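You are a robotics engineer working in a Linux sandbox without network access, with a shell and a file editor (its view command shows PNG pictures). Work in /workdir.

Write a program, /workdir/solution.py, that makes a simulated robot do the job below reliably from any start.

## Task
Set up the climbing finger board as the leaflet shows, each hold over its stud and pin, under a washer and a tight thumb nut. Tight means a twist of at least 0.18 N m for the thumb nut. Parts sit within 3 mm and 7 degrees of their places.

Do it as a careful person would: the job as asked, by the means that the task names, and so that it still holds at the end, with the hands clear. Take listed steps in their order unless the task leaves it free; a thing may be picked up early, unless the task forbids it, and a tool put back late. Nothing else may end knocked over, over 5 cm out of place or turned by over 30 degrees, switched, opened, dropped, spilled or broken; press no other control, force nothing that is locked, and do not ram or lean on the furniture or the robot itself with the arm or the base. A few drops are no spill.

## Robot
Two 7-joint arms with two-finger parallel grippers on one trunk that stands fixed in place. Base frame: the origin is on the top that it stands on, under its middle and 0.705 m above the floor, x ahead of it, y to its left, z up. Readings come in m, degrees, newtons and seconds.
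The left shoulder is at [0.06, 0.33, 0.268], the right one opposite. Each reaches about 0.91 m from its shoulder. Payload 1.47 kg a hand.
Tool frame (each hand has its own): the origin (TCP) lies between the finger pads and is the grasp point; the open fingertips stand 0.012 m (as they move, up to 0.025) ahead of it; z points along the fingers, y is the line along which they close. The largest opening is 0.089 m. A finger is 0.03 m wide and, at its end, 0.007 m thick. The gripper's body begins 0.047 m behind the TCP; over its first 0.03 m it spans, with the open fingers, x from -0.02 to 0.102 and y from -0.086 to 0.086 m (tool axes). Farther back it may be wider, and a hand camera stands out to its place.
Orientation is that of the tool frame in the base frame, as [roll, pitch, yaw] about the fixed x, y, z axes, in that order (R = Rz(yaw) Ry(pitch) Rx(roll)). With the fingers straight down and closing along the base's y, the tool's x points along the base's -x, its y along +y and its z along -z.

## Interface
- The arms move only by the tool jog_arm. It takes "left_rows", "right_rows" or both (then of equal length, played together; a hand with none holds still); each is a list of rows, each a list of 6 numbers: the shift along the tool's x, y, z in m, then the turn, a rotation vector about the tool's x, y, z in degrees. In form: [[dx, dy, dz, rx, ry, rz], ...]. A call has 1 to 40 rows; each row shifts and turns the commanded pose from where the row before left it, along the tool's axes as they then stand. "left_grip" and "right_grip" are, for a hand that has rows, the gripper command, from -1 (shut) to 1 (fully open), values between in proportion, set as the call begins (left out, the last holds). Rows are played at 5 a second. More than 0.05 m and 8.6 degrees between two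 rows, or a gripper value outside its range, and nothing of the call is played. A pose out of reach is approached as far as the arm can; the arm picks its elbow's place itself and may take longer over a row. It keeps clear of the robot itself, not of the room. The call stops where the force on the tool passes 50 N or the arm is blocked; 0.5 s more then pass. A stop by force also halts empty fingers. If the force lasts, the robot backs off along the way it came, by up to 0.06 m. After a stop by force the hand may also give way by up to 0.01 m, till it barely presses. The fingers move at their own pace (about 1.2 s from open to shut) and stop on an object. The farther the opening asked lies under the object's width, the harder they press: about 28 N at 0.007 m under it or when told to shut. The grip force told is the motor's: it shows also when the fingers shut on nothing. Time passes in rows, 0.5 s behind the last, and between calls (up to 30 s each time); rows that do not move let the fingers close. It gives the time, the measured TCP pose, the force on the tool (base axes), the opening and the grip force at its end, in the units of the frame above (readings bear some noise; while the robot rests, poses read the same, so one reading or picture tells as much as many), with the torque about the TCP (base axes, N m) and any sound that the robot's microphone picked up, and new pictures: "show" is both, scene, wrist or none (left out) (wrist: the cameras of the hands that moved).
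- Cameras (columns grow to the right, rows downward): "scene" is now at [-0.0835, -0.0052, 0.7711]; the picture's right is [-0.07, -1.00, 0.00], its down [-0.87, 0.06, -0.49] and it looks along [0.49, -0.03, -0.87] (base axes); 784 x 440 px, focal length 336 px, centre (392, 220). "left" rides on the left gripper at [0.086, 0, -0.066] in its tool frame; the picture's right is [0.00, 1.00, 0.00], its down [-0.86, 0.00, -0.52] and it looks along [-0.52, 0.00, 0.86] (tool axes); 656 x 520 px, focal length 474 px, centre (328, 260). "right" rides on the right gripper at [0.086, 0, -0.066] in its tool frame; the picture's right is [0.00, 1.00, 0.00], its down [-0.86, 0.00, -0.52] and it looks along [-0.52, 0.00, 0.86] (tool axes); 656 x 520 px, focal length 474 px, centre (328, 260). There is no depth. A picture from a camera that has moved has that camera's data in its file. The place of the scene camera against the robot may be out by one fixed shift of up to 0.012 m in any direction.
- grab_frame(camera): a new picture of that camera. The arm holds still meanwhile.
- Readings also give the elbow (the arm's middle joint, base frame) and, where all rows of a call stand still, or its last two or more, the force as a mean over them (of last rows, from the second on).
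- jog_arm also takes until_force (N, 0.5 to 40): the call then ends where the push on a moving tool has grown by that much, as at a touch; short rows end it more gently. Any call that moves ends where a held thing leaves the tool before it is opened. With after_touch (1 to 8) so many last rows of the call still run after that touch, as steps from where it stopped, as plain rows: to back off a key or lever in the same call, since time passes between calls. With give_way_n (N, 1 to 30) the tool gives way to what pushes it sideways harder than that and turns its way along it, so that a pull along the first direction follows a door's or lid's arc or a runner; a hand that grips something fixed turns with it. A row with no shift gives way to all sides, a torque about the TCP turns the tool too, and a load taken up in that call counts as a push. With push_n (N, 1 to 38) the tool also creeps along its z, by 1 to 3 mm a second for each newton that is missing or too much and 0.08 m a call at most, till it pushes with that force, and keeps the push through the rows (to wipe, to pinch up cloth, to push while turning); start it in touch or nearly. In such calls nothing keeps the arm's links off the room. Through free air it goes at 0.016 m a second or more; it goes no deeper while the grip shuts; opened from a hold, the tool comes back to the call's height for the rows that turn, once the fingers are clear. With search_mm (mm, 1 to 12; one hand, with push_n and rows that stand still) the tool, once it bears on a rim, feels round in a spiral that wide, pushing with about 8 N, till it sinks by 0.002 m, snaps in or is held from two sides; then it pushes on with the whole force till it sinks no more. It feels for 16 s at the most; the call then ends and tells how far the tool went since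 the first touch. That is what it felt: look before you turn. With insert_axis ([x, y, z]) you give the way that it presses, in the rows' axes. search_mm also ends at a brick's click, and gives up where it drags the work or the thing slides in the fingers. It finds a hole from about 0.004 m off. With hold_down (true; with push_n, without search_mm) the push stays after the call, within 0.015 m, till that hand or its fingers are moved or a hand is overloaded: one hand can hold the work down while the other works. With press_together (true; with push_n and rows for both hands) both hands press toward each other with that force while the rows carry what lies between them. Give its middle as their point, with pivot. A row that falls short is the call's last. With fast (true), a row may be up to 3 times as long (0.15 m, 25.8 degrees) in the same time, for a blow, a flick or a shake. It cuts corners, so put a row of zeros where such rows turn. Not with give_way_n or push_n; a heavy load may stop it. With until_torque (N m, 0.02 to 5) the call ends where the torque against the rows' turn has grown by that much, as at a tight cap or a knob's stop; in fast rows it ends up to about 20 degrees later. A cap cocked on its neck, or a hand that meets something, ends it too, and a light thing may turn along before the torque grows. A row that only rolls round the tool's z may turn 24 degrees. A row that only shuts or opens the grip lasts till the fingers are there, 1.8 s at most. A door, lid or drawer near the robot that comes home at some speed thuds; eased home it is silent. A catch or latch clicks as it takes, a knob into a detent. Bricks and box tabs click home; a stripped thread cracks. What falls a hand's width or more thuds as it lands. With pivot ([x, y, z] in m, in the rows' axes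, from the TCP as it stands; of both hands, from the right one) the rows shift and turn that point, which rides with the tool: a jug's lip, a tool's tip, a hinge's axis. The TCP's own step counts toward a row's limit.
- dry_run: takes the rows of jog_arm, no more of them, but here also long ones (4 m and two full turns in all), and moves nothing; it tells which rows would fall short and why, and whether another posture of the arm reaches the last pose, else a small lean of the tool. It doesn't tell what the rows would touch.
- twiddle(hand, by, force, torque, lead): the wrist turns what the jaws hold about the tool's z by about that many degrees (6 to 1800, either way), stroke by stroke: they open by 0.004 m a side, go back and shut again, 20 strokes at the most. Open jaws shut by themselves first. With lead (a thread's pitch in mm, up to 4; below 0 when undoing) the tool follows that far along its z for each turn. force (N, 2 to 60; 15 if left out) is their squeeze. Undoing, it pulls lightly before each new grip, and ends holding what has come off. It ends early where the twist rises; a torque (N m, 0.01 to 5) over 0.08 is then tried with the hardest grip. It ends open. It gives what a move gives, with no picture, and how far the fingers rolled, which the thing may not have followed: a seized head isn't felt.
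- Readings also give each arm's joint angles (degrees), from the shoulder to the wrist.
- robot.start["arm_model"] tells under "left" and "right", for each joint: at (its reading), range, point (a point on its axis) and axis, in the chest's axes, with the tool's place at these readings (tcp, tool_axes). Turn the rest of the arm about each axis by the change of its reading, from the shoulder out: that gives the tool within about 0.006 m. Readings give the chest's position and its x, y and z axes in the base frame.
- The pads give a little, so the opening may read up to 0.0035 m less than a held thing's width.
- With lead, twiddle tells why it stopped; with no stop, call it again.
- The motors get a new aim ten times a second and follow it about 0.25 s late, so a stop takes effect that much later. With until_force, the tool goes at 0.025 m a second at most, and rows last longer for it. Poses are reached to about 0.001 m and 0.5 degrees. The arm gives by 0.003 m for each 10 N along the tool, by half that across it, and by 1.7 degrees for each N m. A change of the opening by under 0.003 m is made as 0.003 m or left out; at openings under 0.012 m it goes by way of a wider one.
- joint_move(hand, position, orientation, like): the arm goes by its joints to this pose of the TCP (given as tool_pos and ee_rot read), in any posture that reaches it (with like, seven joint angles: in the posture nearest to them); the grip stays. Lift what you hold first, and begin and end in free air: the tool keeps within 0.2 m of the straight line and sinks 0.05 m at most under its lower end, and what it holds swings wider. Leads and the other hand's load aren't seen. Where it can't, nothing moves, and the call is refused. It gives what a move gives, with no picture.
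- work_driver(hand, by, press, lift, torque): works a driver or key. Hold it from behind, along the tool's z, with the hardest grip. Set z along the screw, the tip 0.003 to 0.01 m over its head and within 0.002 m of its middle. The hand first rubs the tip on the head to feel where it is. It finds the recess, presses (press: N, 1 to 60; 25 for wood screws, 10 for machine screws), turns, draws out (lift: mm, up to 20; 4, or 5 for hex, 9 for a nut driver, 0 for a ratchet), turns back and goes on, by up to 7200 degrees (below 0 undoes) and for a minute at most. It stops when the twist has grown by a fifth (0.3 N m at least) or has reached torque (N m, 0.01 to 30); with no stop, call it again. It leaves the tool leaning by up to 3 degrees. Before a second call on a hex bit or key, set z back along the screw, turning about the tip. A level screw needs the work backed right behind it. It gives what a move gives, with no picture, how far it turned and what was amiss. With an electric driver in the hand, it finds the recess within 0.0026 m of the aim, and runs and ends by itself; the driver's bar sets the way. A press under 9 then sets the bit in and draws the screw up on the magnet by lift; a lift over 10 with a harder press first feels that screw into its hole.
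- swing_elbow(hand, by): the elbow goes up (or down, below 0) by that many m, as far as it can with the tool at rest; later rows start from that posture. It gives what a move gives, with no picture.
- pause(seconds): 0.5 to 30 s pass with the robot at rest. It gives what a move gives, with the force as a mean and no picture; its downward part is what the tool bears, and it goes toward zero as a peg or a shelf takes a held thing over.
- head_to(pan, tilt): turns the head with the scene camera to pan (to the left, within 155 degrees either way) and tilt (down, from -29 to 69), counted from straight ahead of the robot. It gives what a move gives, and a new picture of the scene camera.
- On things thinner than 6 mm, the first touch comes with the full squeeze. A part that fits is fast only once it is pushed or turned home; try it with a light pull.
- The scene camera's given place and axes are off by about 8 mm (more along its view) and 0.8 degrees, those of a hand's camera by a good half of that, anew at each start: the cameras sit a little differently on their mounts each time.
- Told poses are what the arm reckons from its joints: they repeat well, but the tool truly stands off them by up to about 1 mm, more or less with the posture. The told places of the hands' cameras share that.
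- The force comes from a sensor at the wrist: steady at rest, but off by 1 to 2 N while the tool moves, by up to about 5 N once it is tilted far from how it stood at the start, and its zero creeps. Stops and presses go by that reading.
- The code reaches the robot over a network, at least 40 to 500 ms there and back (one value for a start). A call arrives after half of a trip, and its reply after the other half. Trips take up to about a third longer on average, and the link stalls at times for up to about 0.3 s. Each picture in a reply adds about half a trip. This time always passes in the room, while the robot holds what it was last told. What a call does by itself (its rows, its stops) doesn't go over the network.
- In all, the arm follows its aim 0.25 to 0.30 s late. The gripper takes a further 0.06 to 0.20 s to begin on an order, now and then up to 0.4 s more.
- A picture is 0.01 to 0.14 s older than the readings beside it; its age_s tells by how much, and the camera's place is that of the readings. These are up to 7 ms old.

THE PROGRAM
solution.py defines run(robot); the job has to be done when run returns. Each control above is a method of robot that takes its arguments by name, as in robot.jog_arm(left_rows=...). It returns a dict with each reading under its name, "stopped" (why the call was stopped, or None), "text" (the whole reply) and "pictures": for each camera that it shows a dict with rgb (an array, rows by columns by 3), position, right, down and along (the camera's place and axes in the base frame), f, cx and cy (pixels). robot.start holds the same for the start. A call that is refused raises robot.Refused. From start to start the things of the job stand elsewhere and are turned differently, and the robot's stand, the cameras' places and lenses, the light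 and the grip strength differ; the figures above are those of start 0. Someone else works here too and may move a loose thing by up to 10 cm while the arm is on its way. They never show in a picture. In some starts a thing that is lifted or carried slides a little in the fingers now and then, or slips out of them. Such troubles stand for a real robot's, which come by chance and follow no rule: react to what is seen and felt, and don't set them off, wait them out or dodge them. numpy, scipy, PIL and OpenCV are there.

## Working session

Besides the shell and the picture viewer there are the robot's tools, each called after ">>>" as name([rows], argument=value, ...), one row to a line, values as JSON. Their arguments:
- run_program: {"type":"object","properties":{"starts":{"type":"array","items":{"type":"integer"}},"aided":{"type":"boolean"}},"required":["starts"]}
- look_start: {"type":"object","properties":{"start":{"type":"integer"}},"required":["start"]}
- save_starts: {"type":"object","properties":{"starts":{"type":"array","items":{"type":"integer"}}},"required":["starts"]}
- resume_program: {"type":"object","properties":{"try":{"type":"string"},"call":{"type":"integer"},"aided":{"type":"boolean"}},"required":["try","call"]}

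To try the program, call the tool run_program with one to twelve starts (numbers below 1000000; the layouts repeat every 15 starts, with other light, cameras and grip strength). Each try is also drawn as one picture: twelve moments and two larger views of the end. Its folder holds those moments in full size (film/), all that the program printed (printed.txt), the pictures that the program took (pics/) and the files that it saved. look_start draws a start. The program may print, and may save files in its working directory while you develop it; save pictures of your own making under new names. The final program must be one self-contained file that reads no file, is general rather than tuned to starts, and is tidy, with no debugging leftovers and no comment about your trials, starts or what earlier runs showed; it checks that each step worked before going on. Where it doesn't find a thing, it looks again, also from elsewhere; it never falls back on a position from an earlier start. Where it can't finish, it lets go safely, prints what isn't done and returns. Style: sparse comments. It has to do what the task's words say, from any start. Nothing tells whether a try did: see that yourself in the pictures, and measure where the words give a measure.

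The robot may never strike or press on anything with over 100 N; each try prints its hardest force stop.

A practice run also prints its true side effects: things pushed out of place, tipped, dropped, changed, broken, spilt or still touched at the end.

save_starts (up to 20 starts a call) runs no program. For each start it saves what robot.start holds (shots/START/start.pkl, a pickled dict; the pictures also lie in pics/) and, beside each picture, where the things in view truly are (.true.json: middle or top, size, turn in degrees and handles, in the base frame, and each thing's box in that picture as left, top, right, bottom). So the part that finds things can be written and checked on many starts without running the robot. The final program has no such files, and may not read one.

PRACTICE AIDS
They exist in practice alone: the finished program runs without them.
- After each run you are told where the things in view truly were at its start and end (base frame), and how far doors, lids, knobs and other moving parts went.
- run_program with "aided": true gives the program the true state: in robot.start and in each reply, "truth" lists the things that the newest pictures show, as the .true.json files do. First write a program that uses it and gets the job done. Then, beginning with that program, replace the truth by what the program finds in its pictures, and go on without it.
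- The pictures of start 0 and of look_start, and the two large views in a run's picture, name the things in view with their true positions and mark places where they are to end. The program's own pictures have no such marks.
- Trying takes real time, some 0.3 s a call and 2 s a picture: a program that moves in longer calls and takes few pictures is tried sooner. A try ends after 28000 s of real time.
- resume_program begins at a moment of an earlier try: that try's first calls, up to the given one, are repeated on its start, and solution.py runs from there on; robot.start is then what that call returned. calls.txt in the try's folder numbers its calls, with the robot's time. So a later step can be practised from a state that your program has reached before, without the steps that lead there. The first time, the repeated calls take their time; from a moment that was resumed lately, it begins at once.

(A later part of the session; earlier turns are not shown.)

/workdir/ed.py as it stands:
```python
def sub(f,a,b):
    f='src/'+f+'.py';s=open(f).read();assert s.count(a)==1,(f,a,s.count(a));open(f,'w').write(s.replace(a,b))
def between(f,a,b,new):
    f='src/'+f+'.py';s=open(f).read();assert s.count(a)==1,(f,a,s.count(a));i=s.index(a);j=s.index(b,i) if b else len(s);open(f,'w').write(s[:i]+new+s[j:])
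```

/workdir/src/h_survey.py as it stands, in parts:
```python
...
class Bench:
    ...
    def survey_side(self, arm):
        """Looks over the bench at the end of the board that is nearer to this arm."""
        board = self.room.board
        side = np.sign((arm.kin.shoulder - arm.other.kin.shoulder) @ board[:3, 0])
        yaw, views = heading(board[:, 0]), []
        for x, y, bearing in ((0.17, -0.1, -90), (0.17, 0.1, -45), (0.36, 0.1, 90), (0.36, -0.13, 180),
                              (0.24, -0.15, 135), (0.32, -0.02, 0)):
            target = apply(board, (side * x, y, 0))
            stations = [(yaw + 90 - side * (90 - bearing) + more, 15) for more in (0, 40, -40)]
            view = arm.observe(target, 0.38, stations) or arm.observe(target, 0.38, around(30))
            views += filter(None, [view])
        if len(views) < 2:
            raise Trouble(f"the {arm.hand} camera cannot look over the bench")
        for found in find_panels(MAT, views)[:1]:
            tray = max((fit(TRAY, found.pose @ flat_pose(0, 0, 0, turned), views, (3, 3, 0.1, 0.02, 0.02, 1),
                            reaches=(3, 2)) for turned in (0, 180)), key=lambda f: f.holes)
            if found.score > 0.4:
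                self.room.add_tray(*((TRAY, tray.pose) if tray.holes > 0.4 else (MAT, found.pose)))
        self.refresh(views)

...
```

```bash
cd /workdir && cat src/i_plan.py src/b_kin.py
```

```text
# ---------------------------------------------------------------- choosing a grasp

MOST_SLANT = 69    # of the tool against the plumb line


@dataclass(eq=False)
class Pinch:
    """A line through a part, in its own frame, along which the fingers can close."""
    centre: np.ndarray
    axes: np.ndarray    # of the tool, before it leans
    width: float
    depths: tuple    # how far past the line the fingertips may reach, in mm, best first
    cost: float = 0.0

    def tool(self, lean, aside, depth):
        offset = (-aside * MM, 0, depth * MM - tip_reach(self.width))
        return pose(self.axes @ turn(1, lean), self.centre) @ pose(p=offset)


@lru_cache(None)
def pinches(shape):
    middle = shape.middle
    if shape is WASHER:
        return [Pinch(middle, hand_down(yaw), 22 * MM, (4.5, 3, 1.4)) for yaw in range(0, 360, 30)]
    if shape is NUT:
        return ([Pinch(UP * 10 * MM, hand_down(yaw + off_flat), 28.4 * MM, (6.5, 4.5, 3, 1), 0.15 * abs(off_flat))
                 for off_flat in (0, -10, 10) for yaw in range(15, 360, 30)]
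                + [Pinch(middle, turn(0, side), shape.height, (7, 3), 1) for side in (90, -90)])
    if shape is PEG:
        return [Pinch(UP * z * MM, hand_down(yaw), 25 * MM, (10, 7, 4.5), cost)
                for yaw in range(0, 360, 30) for z, cost in ((56, 0), (63, 0.4), (46, 0.4))]
    if shape in RUNGS.values():
        depth = middle[2] / MM
        return [pinch for yaw in (0, 180) for x in (0, -12, 12, -24, 24, -36, 36) for pinch in (
            Pinch(middle + (x * MM, 0, 0), hand_down(yaw), 24 * MM, (depth - 3, depth / 2 - 1), abs(x) * 0.03),
            *(Pinch(middle + (x * MM, side * 9 * MM, 0), turn(0, -90 * side) @ hand_down(yaw), shape.height, (4,),
                    1 + abs(x) * 0.03) for side in (-1, 1)))]
    ring, found = shape.points[np.isclose(shape.points[:, 2], 8 * MM)], []
    for yaw in range(0, 360, 10):
        R = hand_down(yaw)
        a, b = (np.average(ring, 0, np.exp(side * ring @ R[:, 1] / (0.3 * MM))) for side in (1, -1))
        width, skew = np.ptp(ring @ R[:, 1]), angle_between(a - b, R[:, 1])
        if skew < 9 and width < 83 * MM:
            cost = 0.08 * skew + 0.03 * (width / MM - 50) + 0.5 * max(width / MM - 74, 0)
            found.append(Pinch((a + b) / 2 - UP * MM, R, width, (4.8, 3.2), cost))
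    return found


def approach(T):
    """The way by which the fingers leave a part without rubbing it."""
    return unit(UP - T[:3, 1] * T[2, 1])


@dataclass(eq=False)
class Plan:
    arm: Arm
    part: Part
    tool: np.ndarray    # in the part's frame
    width: float
    opening: float    # for the way down to the part
    goal: np.ndarray    # of the part
    release: float    # opening at the goal
    cost: float
    mounts: bool = False


def fingertips(T, width):
    return apply(T, block((-15, 15), (-width / 2 / MM - 6, width / 2 / MM + 6), (tip_reach(width) / MM,)))


def rounded(T, step):
    return np.round(np.r_[T[:3, :3].ravel() * 20, T[:3, 3] / step] + 0.13).astype(int).tobytes()


class Planner:
    """Looks for the easiest way for one arm to take a part from where it lies to one of several goals.

    At a stretch it searches more finely, and takes the part with the very tips of the fingers.
    """

    def __init__(self, room, arm, part, stretch=False):
        self.room, self.arm, self.part, self.stretch = room, arm, part, stretch
        self.tightness, self.strains, self.in_range = {}, {}, {}

    def room_for(self, T, width, plays):
        """The cost of the tightness around the hand at T, and the opening to come or go with."""
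        key = rounded(T, 0.3 * MM), width, plays
        if key in self.tightness:
            return self.tightness[key]
        tips, best = fingertips(T, width), (np.inf, None)
        clear = min(tips[:, 2].min(), self.room.gap(tips, self.room.slabs, 0.01).min()) > 0.4 * MM
        for k, play in enumerate(plays if clear else ()):
            opening = min(width + play * MM, FULL_OPENING)
            surface, things = self.room.hand_gaps(T, (width, opening), self.part)
            for by in (0.012, 0.025, 0.045) if min(surface, things) > 0.4 * MM else ():
                things = min(things, self.room.hand_gaps(shifted(T, approach(T) * by), (opening,), self.part)[1])
            cost = 0.3 * k + 0.4 * max(2 - surface / MM, 0) + 0.15 * max(4 - things / MM, 0)
            if surface > 0.4 * MM and things > 0.8 * MM and cost < best[0]:
                best = cost, opening
            if best[0] < 0.3 * (k + 1):
                break
        self.tightness[key] = best
        return best

    def strain(self, T, grip=None):
        """The cost of the arm's posture for coming straight down to T."""
        key = rounded(T, 0.003 if self.stretch and grip is None else 0.03)
        if key not in self.strains:
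            above = self.arm.raised(T, None if grip is None else self.part, grip)
            self.strains[key] = self.arm.best_posture(above, [T])[1]
        return self.strains[key]

    def reachable(self, T):
        key = rounded(T, 0.015)
        if key not in self.in_range:
            self.in_range[key] = (angle_between(T[:3, 2], -UP) < MOST_SLANT
                                  and len(self.arm.kin.postures(shifted(T, UP * 0.04))) > 0)
        return self.in_range[key]

    def arrival(self, tool, width, goals):
        """The best of the goals, each given as (cost, pose), with its whole cost and the opening to leave with."""
        options = []
        for cost, goal in goals:
            T = goal @ tool
            if len(options) < 5 and self.reachable(T):
                tight, opening = self.room_for(T, width, (10, 6))
                if tight < np.inf and self.strain(T, inv(tool)) < np.inf:
                    options.append((cost + tight + self.strain(T, inv(tool)), goal, opening))
                    if options[-1][0] < cost + 0.8:
                        break
        return min(options, key=lambda option: option[0], default=(np.inf, None, None))

    def search(self, goals_for, mounts=False, limit=np.inf):
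        """goals_for(tool, width, start) lists the goals for a grasp of the part that lies at start."""
        shape, T = self.part.shape, self.part.pose
        if shape in (WASHER, PEG) and T[2, 2] < 0.99:
            T = T @ pose(turn(2, heading(T[2, :3])))
        candidates = []
        for start in [T, T @ shape.half_turn(0)][:1 + shape.reversible]:
            for pinch in pinches(shape):
                for lean in [*range(-180, 180, 5 if self.stretch else 10), 67]:
                    R = start[:3, :3] @ pinch.axes @ turn(1, lean)
                    slant, off_axis = angle_between(R[:, 2], -UP), angle_between(R[:, 2], -start[:3, 2])
                    if slant < MOST_SLANT and not (mounts and off_axis > MOST_SLANT) and abs(R[2, 1]) < 0.5:
                        failed = sum(turn_between(R, failure) < 25 for failure in self.part.failures)
                        cost = pinch.cost + 0.02 * (off_axis + slant) + 3 * abs(R[2, 1]) + 1.5 * failed
                        candidates.append((cost + 0.001 * turn_between(R, self.arm.tcp), start, pinch, lean))
        best, found = None, 0
        for cost, start, pinch, lean in sorted(candidates, key=lambda c: c[0]):
            if cost + 0.6 + 0.15 * found > limit:
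                break
            depths = pinch.depths[-1:] if self.stretch else pinch.depths
            if not self.reachable(start @ pinch.tool(lean, 0, depths[0])):
                continue
            shifts = sorted((0.05 * abs(aside) + 0.2 * (pinch.depths[0] - depth), aside, depth)
                            for aside in (0, -5, 5, -10, 10) for depth in depths)
            tried = 0
            for extra, aside, depth in shifts:
                tool = pinch.tool(lean, aside, depth)
                if cost + extra + 0.6 > limit or tried > 2:
                    break
                tight, opening = self.room_for(start @ tool, pinch.width, (14, 9, 5))
                if cost + extra + tight + 0.6 >= limit:
                    continue
                total = cost + extra + tight + self.strain(start @ tool)
                if total + 0.3 >= limit:
                    break
                tried += 1
                more, goal, release = self.arrival(tool, pinch.width, goals_for(tool, pinch.width, start))
                found += more < np.inf
                if total + more < limit:
                    limit, back = total + more, inv(self.part.pose) @ start
                    best = Plan(self.arm, self.part, back @ tool, pinch.width, opening, goal @ inv(back), release,
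                                limit, mounts)
        return best

    def direct(self, target, limit=np.inf):
        """A plan that ends with the part at its place on the board; a washer is let go a little above it."""
        shape = self.part.shape
        target = shifted(self.room.board @ target, UP * NUT_START * (shape is NUT))

        def goals(tool, width, start):
            if not shape.round:
                return [(0, target @ flat_pose(0, 0, 0, yaw)) for yaw in (0, 180)[:1 + shape.reversible]]
            now, then = heading((start @ tool)[:, 1]), heading((target @ tool)[:, 1])
            drop = max(3.5 * MM - fingertips(tool, width)[:, 2].min(), 2 * MM) if shape is WASHER else 0
            return [(max(drop - 6 * MM, 0) * 300, target @ flat_pose(0, 0, drop, yaw - then))
                    for yaw in sorted(range(0, 360, 30), key=lambda yaw: abs(wrapped(yaw - now))) if drop < 10 * MM]

        return self.search(goals, True, limit)

    def spots(self, away_from, count=5):
        """Free places near the middle of the bench; on the board itself only for want of better."""
        room, shape = self.room, self.part.shape
        size = shape.size if shape is PEG else np.linalg.norm((shape.points - shape.middle)[:, :2], axis=1).max()
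        holes = apply(room.board, np.c_[PEG_HOLES, np.zeros(6)] * MM)[:, :2]
        steps, places = np.arange(-0.16, 0.161, 0.01), []
        for slab in room.slabs:
            grid = apply(inv(slab.back), [(x, y, slab.high) for x in steps for y in steps])
            places.append(grid[slab.beside(grid) < -size - 0.012])
        places = np.vstack(places)
        free = np.minimum(room.gap(places + UP * 5 * MM, room.things(self.part), 0.09), room.clearance(places) - 0.04)
        free = np.minimum(free, cKDTree(holes).query(places[:, :2])[0] - 0.005) - size
        cost = np.linalg.norm(places - room.board[:3, 3], axis=1) + 12 * np.maximum(0.04 - free, 0)
        cost[places[:, 2] > BOARD_TOP / 2] += np.inf if shape is PEG or away_from is not None else 0.3
        cost[free < 0.006] = np.inf
        if away_from is not None:
            cost[np.linalg.norm(places - away_from, axis=1) < 0.13] = np.inf
        spots = []
        while len(spots) < count and cost.min() < np.inf:
            spots.append(places[cost.argmin()])
            cost[np.linalg.norm(places - spots[-1], axis=1) < 0.08] = np.inf
        return spots

    def resting_goals(self, tilts, away_from=None):
        """A lister of goals on free spots, with the part's axis at one of the tilts, given as (cost, degrees)."""
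        shape, spots = self.part.shape, self.spots(away_from)

        def goals(tool, width, start):
            axis, found = start[:3, 2], []
            toward = axis if axis[2] > -0.9 else -(start @ tool)[:3, 2] + 0.05 * (start @ tool)[:3, 0]
            for cost, tilt in tilts:
                R = swing(axis, turn(2, heading(toward)) @ turn(1, tilt) @ UP) @ start[:3, :3]
                own, tips = (-((p - shape.middle) @ R[2]).min() for p in (shape.points, fingertips(tool, width)))
                drop = max(tips + MM - own, 0.5 * MM)
                if angle_between(R @ tool[:3, 2], -UP) < MOST_SLANT and drop < 8 * MM:
                    found += [(cost + 0.2 * k + 400 * drop,
                               pose(turn(2, yaw) @ R, spot + UP * (own + drop)) @ pose(p=-shape.middle))
                              for k, spot in enumerate(spots) for yaw in (0, 45, -45, 90, -90, 135, -135, 180)]
            return found

        return goals

    def aside(self, tilts, away_from=None, limit=np.inf):
        """A plan that sets the part down on a free spot, for a better grasp or to be out of the way."""
        return self.search(self.resting_goals(tilts, away_from), False, limit)

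    def unload(self):
        """A plan that sets down the part that the arm holds."""
        arm, tool = self.arm, inv(self.arm.grip)
        for tilts in (righting_tilts(self.part.shape), [(0, 90)]):
            goals = self.resting_goals(tilts)(tool, arm.opening, arm.tcp @ arm.grip)
            cost, goal, release = self.arrival(tool, arm.opening, goals)
            if goal is not None:
                return Plan(arm, self.part, tool, arm.opening, release, goal, release, cost)
        return None


def righting_tilts(shape):
    """Tilts from which a part that is let go comes to stand upright, each with its cost."""
    return [(0, 0)] if shape is PEG else [(0, 0), (1, 15), (2, 25)] + [(3, 35), (4, 45)] * (shape is not NUT)


# ---------------------------------------------------------------- the arms' build

LINKS = np.array([[0, 0, 0], [0, 0, 0], [0, 0, .293], [.0525, 0, 0], [-.0775, 0, .3425], [0, 0, 0], [-.076, 0, .097]])
FLANGE_TO_TCP = 0.1497
FULL_OPENING = 0.089
LIMIT_SLACK = 2.3    # degrees; swinging the elbow brings a joint no nearer to its limit for sure

# Joint frame, two ends and radius of the capsules that cover the left arm; the right one mirrors it.
CAPSULES = [
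    (1, (0, 0, 0), (0, -.06, 0), .05), (1, (0, -.08, .07), (0, -.075, .10), .068),
    (1, (0, -.045, .10), (0, -.03, .10), .06), (1, (0, 0, .10), (0, 0, .2), .056),
    (2, (0, 0, -.09), (.04, -.035, 0), .052), (3, (0, -.025, 0), (0, .085, 0), .047),
    (3, (0, .085, 0), (-.0775, .075, .085), .047), (3, (-.0775, .075, .085), (-.0775, 0, .09), .049),
    (3, (-.0775, 0, .09), (-.0775, 0, .2), .048), (4, (0, 0, -.15), (0, .052, -.075), .043),
    (4, (0, .052, -.075), (0, .056, 0), .041), (5, (0, -.015, 0), (0, .03, 0), .043),
    (5, (0, 0, 0), (-.076, 0, -.01), .043), (5, (0, 0, 0), (-.076, 0, .05), .04),
    (5, (-.076, 0, -.02), (-.076, 0, .08), .043),
    (7, (0, 0, -.14), (0, 0, -.085), .042), (7, (.04, 0, -.115), (.09, 0, -.072), .022),
    (7, (-.045, 0, -.12), (-.045, 0, -.10), .025),
    (7, (0, -.062, -.058), (0, .062, -.058), .026), (7, (0, -.042, .002), (0, .042, .002), .023),
]


def beads(a, b, spacing=0.035):
    return np.linspace(a, b, int(np.linalg.norm(np.subtract(b, a)) / spacing) + 2)


def tip_reach(opening):
    """How far the fingertips stand ahead of the TCP; they swing on 55 mm links."""
    return 0.055 * np.sqrt(1 - ((opening - 0.018) / 0.11) ** 2) - 0.030


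class Kinematics:
    def __init__(self, hand, start):
        model = start["arm_model"][hand]
        self.sense = np.sign(model["axis"][0][2])
        self.shoulder = np.add(model["point"][0], start["chest position"])
        self.limits = np.array(model["range"], float)
        balls = [(k, c, r) for k, a, b, r in CAPSULES for c in beads(a, b)]
        self.link = np.array([b[0] for b in balls])
        self.centre = np.array([b[1] for b in balls]) * [1, -self.sense, 1]
        self.radius = np.array([b[2] for b in balls])
        self.around_elbow = np.isin(self.link, (2, 3)) | (self.link == 1) & (self.centre[:, 2] > 0.11)

    def frames(self, q):
        """Origins and axes of the seven joint frames and the tool, for postures q of shape (n, 7)."""
        p, R = np.tile(self.shoulder, (len(q), 1)), np.tile(np.eye(3), (len(q), 1, 1))
        origins, axes = [], []
        for i in range(7):
            p = p + R @ LINKS[i]
            R = R @ (turn(1, q[:, i]) if i % 2 else turn(2, self.sense * q[:, i]))
            origins.append(p)
            axes.append(R)
        return np.stack(origins + [p + R[:, :, 2] * FLANGE_TO_TCP], 1), np.stack(axes + [R * [-1, -1, 1]], 1)

    def tool(self, q):
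        p, R = self.frames(np.array([q], float))
        return pose(R[0, 7], p[0, 7])

    def balls(self, q):
        p, R = self.frames(q)
        return p[:, self.link] + np.einsum("nkij,kj->nki", R[:, self.link], self.centre)

    def slack(self, q):
        """Degrees to the nearest joint limit, a stretched elbow counting as one."""
        return np.minimum(np.minimum(q - self.limits[:, 0], self.limits[:, 1] - q).min(-1), q[..., 3] - 28)

    def postures(self, T, wrist=np.arange(-171.0, 172, 3)):
        """All postures that reach T with the last joint at one of the given angles."""
        R6 = (T[:3, :3] * [-1, -1, 1]) @ turn(2, -self.sense * wrist)
        d = T[:3, 3] - T[:3, 2] * FLANGE_TO_TCP - R6 @ LINKS[6] - self.shoulder
        upper, fore = LINKS[2] + LINKS[3], LINKS[4]
        a, b = np.linalg.norm(upper), np.linalg.norm(fore)
        bend = ((d ** 2).sum(1) - a * a - b * b) / (2 * a * b)
        q4 = np.degrees(np.arccos(np.clip(bend, -1, 1))) + angle_between(upper, fore)
        R34 = turn(1, q4)
        w = unit(upper + R34 @ fore)
        t = np.cross([0, 1, 0], w)
        e, y6 = unit(d), R6[:, :, 1]
        along = (e * y6).sum(1)
        across = y6 - along[:, None] * e
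        size = np.linalg.norm(across, axis=1) * (R34[:, :, 2] * t).sum(1)
        c = -(R34[:, :, 2] * w).sum(1) * along / np.where(np.abs(size) < 1e-9, 1e-9, size)
        ok = (np.abs(bend) < 1) & (np.abs(c) < 1)
        found = []
        for side in (1, -1):
            s = side * np.sqrt(np.clip(1 - c * c, 0, 1))
            tw = c[:, None] * unit(across) + s[:, None] * np.cross(e, unit(across))
            R3 = np.stack([e, tw, np.cross(e, tw)], 2) @ np.stack([w, t, np.cross(w, t)], 1)
            M = (R3 @ R34).transpose(0, 2, 1) @ R6
            for flip in (1, -1):
                q = np.degrees(np.c_[
                    self.sense * np.arctan2(flip * R3[:, 1, 2], flip * R3[:, 0, 2]),
                    flip * np.arccos(np.clip(R3[:, 2, 2], -1, 1)),
                    self.sense * np.arctan2(flip * R3[:, 2, 1], -flip * R3[:, 2, 0]),
                    np.radians(q4),
                    self.sense * np.arctan2(-M[:, 0, 1], M[:, 1, 1]),
                    np.arctan2(-M[:, 2, 0], M[:, 2, 2]),
                    np.radians(wrist)])
                found.append(q[ok & (self.slack(q) > 0)])
        return np.vstack(found)

    def jacobian(self, p, R):
        axes = np.stack([R[:, i, :, 1] if i % 2 else self.sense * R[:, i, :, 2] for i in range(7)], 1)
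        return np.concatenate([np.cross(axes, p[:, 7:] - p[:, :7]), axes], 2)

    def follow(self, q, T, steps=6):
        """Postures along the straight tool path to T with the least joint motion, from each of the postures q."""
        q, path = np.array(q, float), []
        for k in range(steps + 1):
            p, R = self.frames(q)
            J = self.jacobian(p, R)
            miss = np.c_[T[:3, 3] - p[:, 7], rotvec(T[:3, :3] @ R[:, 7].transpose(0, 2, 1))]
            for _ in range(2):    # the first joint stands still where it would pass its limit
                pull = np.linalg.solve(J.transpose(0, 2, 1) @ J + 1e-6 * np.eye(6), miss[:, :, None])
                after = q + np.degrees(J @ pull)[:, :, 0] / max(steps - k, 1)
                J[after[:, 0] > np.maximum(self.limits[0, 1] - LIMIT_SLACK, q[:, 0]), 0] = 0
            q = after
            path.append(q)
        return np.stack(path, 1)
```

```bash
cd /workdir && python - <<'EOF'
from ed import *
sub('h_survey','if tray.holes > 0.4 else','if tray.holes > 0.21 else')
EOF
grep -E "SLIP|TROUBLE" runs/0[12]*/log.txt | grep -v "^runs/02[35]" | sed -E 's/^runs\///; s/\/log.txt:/ /' | grep -E "TROUBLE" | cut -c1-130 | awk '{k=$1; $2="";$3="";$5=""; print}' | tail -90
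```

```text
016_start17   t1314  TROUBLE the thumb nut does not go home
016_start17   t1370  TROUBLE the thumb nut does not go home
016_start17   t1424  TROUBLE the thumb nut does not go home
016_start17   t1479  TROUBLE the thumb nut does not go home
016_start18   t750  TROUBLE the thumb nut does not go home
016_start18   t820  TROUBLE the thumb nut does not go home
016_start18   t1637  TROUBLE the peg does not go home
016_start18   t1736  TROUBLE the peg does not go home
016_start18   t1804  TROUBLE the peg does not go home
016_start19   t1091  TROUBLE the thumb nut does not go home
016_start19   t1331  TROUBLE the thumb nut has come off its stud
016_start19   t1366  TROUBLE the left arm fell short: stopped in row 12 (left hand): the arm was blocked (upper arm o
016_start19   t1400  TROUBLE the left arm fell short: stopped in row 14 (left hand): the arm was blocked (forearm on
016_start19   t1431  TROUBLE the left arm fell short: stopped in row 10 (left hand): the arm was blocked (forearm on
016_start19   t1460  TROUBLE the left arm fell short: None
016_start19   t1556  TROUBLE the thumb nut is not where it was
016_start19   t1594  TROUBLE the thumb nut is not where it was
016_start19   t1635  TROUBLE the thumb nut is not where it was
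016_start19   t1672  TROUBLE joint_move was refused: it found no way there; nothing moved
016_start19   t1708  TROUBLE the thumb nut is not where it was
016_start20   t264  TROUBLE joint_move was refused: it found no way there; nothing moved
016_start20   t558  TROUBLE the washer does not go home
016_start20   t1148  TROUBLE the thumb nut does not go home
016_start20   t1183  TROUBLE the thumb nut is not where it was
016_start21   t159  TROUBLE the dark rung does not go home
016_start21   t534  TROUBLE the left arm fell short: stopped in row 13 (left hand): the arm was blocked (forearm on som
016_start21   t553  TROUBLE the left arm fell short: None
016_start21   t577  TROUBLE the left arm fell short: stopped in row 7 (left hand): the arm was blocked (forearm on som
016_start21   t1112  TROUBLE the thumb nut does not go home
016_start21   t1174  TROUBLE the thumb nut does not go home
016_start21   t1411  TROUBLE the left arm fell short: None
016_start21   t1685  TROUBLE the peg does not go home
016_start21   t1745  TROUBLE the peg does not go home
016_start21   t1800  TROUBLE the peg does not go home
016_start21   t1856  TROUBLE the peg does not go home
016_start21   t1910  TROUBLE the peg does not go home
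016_start21   t2054  TROUBLE the peg does not go home
016_start21   t2117  TROUBLE the peg does not go home
016_start21   t2173  TROUBLE the peg does not go home
016_start21   t2228  TROUBLE the peg does not go home
016_start21   t2282  TROUBLE the peg does not go home
016_start21   t2335  TROUBLE the peg does not go home
016_start21   t2468  TROUBLE the thumb nut slipped out of the fingers
016_start22   t517  TROUBLE the washer does not go home
016_start22   t1044  TROUBLE the thumb nut is not where it was
016_start22   t1055  TROUBLE the thumb nut is not where it was
016_start22   t1065  TROUBLE the thumb nut is not where it was
016_start22   t1074  TROUBLE the thumb nut is not where it was
016_start22   t1084  TROUBLE the thumb nut is not where it was
016_start22   t1095  TROUBLE the thumb nut is not where it was
016_start22   t1106  TROUBLE the thumb nut is not where it was
016_start22   t1116  TROUBLE the thumb nut is not where it was
016_start22   t1125  TROUBLE the thumb nut is not where it was
016_start22   t1134  TROUBLE the thumb nut is not where it was
016_start22   t1144  TROUBLE the thumb nut is not where it was
016_start22   t1153  TROUBLE the thumb nut is not where it was
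016_start23   t807  TROUBLE the washer is not where it was
016_start24   t235  TROUBLE the pale rung does not go home
016_start24   t566  TROUBLE the washer is not where it was
018_start26   t1488  TROUBLE the thumb nut does not go home
018_start27   t630  TROUBLE the washer does not go home
018_start28   t746  TROUBLE the washer does not go home
018_start28   t1077  TROUBLE the thumb nut is not where it was
018_start28   t1946  TROUBLE the left arm fell short: stopped in row 34 (left hand): the force on the tool passed its
018_start29   t542  TROUBLE the washer is not where it was
018_start30   t184  TROUBLE the pale rung slipped out of the fingers
018_start30   t214  TROUBLE no free way for the right arm
018_start30   t325  TROUBLE no posture of the left arm reaches [ 0.19 -0.29 0.12]
018_start34   t739  TROUBLE the washer does not go home
018_start35   t356  TROUBLE the right arm left its way: None
018_start35   t378  TROUBLE the left arm fell short: stopped in row 3 (left hand): the arm was blocked (forearm on some
018_start35   t697  TROUBLE the washer is not where it was
018_start35   t1630  TROUBLE the thumb nut is not where it was
018_start37   t136  TROUBLE the dark rung is not where it was
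022_start45   t1645  TROUBLE the peg is not where it was
022_start47   t1642  TROUBLE the peg slipped out of the fingers
022_start50   t1025  TROUBLE the left arm fell short: stopped in row 7 (left hand): the arm was blocked (forearm on so
024_start31   t539  TROUBLE no grasp reaches the washer
024_start33   t267  TROUBLE the blue hold slipped out of the fingers
024_start36   t1041  TROUBLE the thumb nut is not where it was
024_start38   t925  TROUBLE the thumb nut is not where it was
024_start38   t1782  TROUBLE the peg has slid too far in the fingers
024_start41   t226  TROUBLE the red hold is not where it was
024_start64   t1322  TROUBLE the left arm fell short: stopped in row 1 (left hand): the arm was blocked (upper arm on
024_start65   t1345  TROUBLE the left arm fell short: stopped in row 1 (left hand): the arm was blocked (forearm on so
024_start65   t1364  TROUBLE no grasp reaches the thumb nut
026_start39   t262  TROUBLE the dark rung slipped out of the fingers
026_start39   t828  TROUBLE a washer is nowhere to be seen
026_start46   t522  TROUBLE no grasp reaches the washer
026_start79   t204  TROUBLE the pale rung slipped out of the fingers
```

```bash
cd /workdir && cat build.py devsol.py hook.py dev.py lg.sh; cat exp2.py
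```

```text
import glob,sys
parts=[''.join(l for l in open(f) if not l.rstrip().endswith('#D')).strip('\n') for f in sorted(glob.glob('/workdir/src/*.py'))]
open(sys.argv[1],'w').write('\n\n\n'.join(parts)+'\n')
exec(open('/workdir/dev.py').read());exec(open('/workdir/hook.py').read())
_run=run
def run(robot):
    _run(robot)
# development hooks: log calls, save pictures and state
import time as _t
_LOG=open('log.txt','w',buffering=1);_N=[0];_T0=_t.process_time();_CALLS=[0];_NOW=[0]
def note(*a): print(f'[{_CALLS[0]} p{_N[0]} t{_NOW[0]:.0f} c{_t.process_time()-_T0:.0f}]',*a,file=_LOG)
def show(T): return 'p%s r%s'%(' '.join('%.1f'%x for x in T[:3,3]*1e3).join('[]'),' '.join('%.1f'%x for x in Rotation.from_matrix(T[:3,:3]).as_euler('xyz',degrees=True)).join('[]'))
np.set_printoptions(precision=2,suppress=True,linewidth=200)
def _look(self):
    r=self.robot.grab_frame(camera=self.hand);p=r['pictures'][self.hand];_CALLS[0]+=1
    d=dict(p,opening=self.opening,hand=self.hand,mount=self.mount,board=self.room.board,calibrated=self.calibrated,placed=[x.placed for x in self.room.parts],q=self.q,tcp=self.tcp,truth=r.get('truth'),load=self.load and self.load.shape.name,grip=self.grip,parts=[(x.shape.name,x.pose) for x in self.room.parts])
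    d['rgb']=cv2.imencode('.png',p['rgb'])[1]
    pickle.dump(d,open(f'p{_N[0]:03d}.pkl','wb'));v=View(p,self);v.n=_N[0];_N[0]+=1
    return v
Arm.look=_look
_read=Arm.read
def read(self,reply): _read(self,reply);_NOW[0]=reply['time_s']
Arm.read=read
_call=Arm.call
def call(self,control,**a):
    try: reply=_call(self,control,**a);_CALLS[0]+=1
    except Refusal as e: note('REFUSED',e);raise
    except Trouble as e: _CALLS[0]+=1;note('SLIP',control,self.stopped,self.opening,show(self.tcp));raise
    if control=='twiddle':
        if 'fingers rolled' not in reply:
            import re;note('KEYS',list(reply));reply['fingers rolled']=float(re.search(r'fingers rolled: (\S+)',reply['text']).group(1))
    extra=' '.join(l for l in self.text.splitlines() if not l.startswith(('left_','right_','time_s','chest','head pan')))
    if self.stopped or control not in('jog_arm','joint_move') or any(w in extra for w in('leant','heard','sound','short','touch')):
        note('  ',self.hand,control,{k:v for k,v in a.items() if 'rows' not in k and k not in('like','hand','position','orientation')},'|',str(self.stopped)[:100],'|',extra.replace(str(self.stopped),'~')[:200],'F',self.force,'z%.1f'%(self.tcp[2,3]*1e3))
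    return reply
Arm.call=call
def save_state(job,name='state.pkl'):
    r=job.room
    pickle.dump(dict(leaflet=r.leaflet,board=r.board,trays=[(s.name,T) for s,T in r.trays],parts=[(p.shape.name,p.pose,p.placed) for p in r.parts],
      arms=[(a.mount,r.board,a.q) for a in job.arms],steps=[(s.name,T) for s,T in job.steps or []],calls=_CALLS[0],done={k:r.parts.index(p) for k,p in getattr(job,'done',{}).items()},doubted=[p.doubted for p in r.parts]),open(name,'wb'))
exec(open('/workdir/ldstate.py').read())
def load_state(job,name):
    d=pickle.load(open(name,'rb'));restore(job,d);_CALLS[0]=d['calls'];return d
import pickle,glob,os
SRC=''.join(open(f).read() for f in sorted(glob.glob('/workdir/src/*.py')))
exec(compile(SRC,'src','exec'))
np.set_printoptions(precision=4,suppress=True,linewidth=170)
from scipy.optimize import least_squares
#!/bin/bash
# lg.sh run start from to : log lines between call numbers
awk -v a=$3 -v b=$4 '{n=substr($1,2)+0; if(n>=a&&n<=b) print}' /workdir/runs/$1*_start$2/log.txt | sed -E 's/ t[0-9]+ c[0-9]+\]/]/; s/np.float64//g; s/stopped in row ([0-9]+) \((left|right) hand\): /row\1 /; s/the force on the tool changed by as much as was asked[^|]*/TOUCH /; s/(left|right) joints allow a turn about the tool.s z of: \[[^]]*\]//; s/; the commanded pose[^|]*//; s/the twist at the wrist rose to the torque asked for/TIGHT/; s/, .lead.: 1.25, .torque.: 0.27//; s/ +/ /g' | cut -c1-${5:-200}
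exec(open('/workdir/exp1.py').read().split('def run(')[0])
def run(robot):
    job=resume(robot,'024_start65','state13.pkl');arm=job.arms[1]
    np.set_printoptions(precision=1,suppress=True,linewidth=200)
    def say(t): print('%-12s'%t,arm.q,'g%.1f'%(arm.gaps(arm.q[None],True)[0]*1e3),show(arm.tcp),'LEANT'*('leant' in arm.text),(arm.stopped or '')[:30])
    def row(w,r=(0,0,0),**o):
        arm.call('jog_arm',left_rows=[[*(arm.tcp[:3,:3].T@np.array(w)*MM),*r]],**o);say(f'{w[2]} {r if any(r) else ""}')
    say('start')
    for dz in (-12,-12,-12,-12,-8,8,-8,8,-8,8,-8,24,-24,24,-24,12): row((0,0,dz),until_force=6)
    for r in (.5,-.5,-.5,.5,1,-1): row((0,0,0),(r,0,0))
    for r in (1,-1): row((0,0,0),(0,0,r))
    for by in (.002,.005,.03): arm.call('swing_elbow',hand='left',by=by);say(f'swing {by}')
    row((0,0,-10),until_force=6);row((0,0,10),until_force=6)
    row((0,0,50))
    T=pose(Rotation.from_euler('xyz',(180,-22,-48.5),degrees=True).as_matrix(),(.7958,.1702,.125))
    arm.go(T,[shifted(T,-UP*.05)]);say('second')
    for k in range(8):
        for by in (.03,.001,.001): arm.call('swing_elbow',hand='left',by=by);say(f'swing {by}')
        for dz in ((-6,6) if k%2 else (-.5,)): row((0,0,dz),until_force=6)
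```

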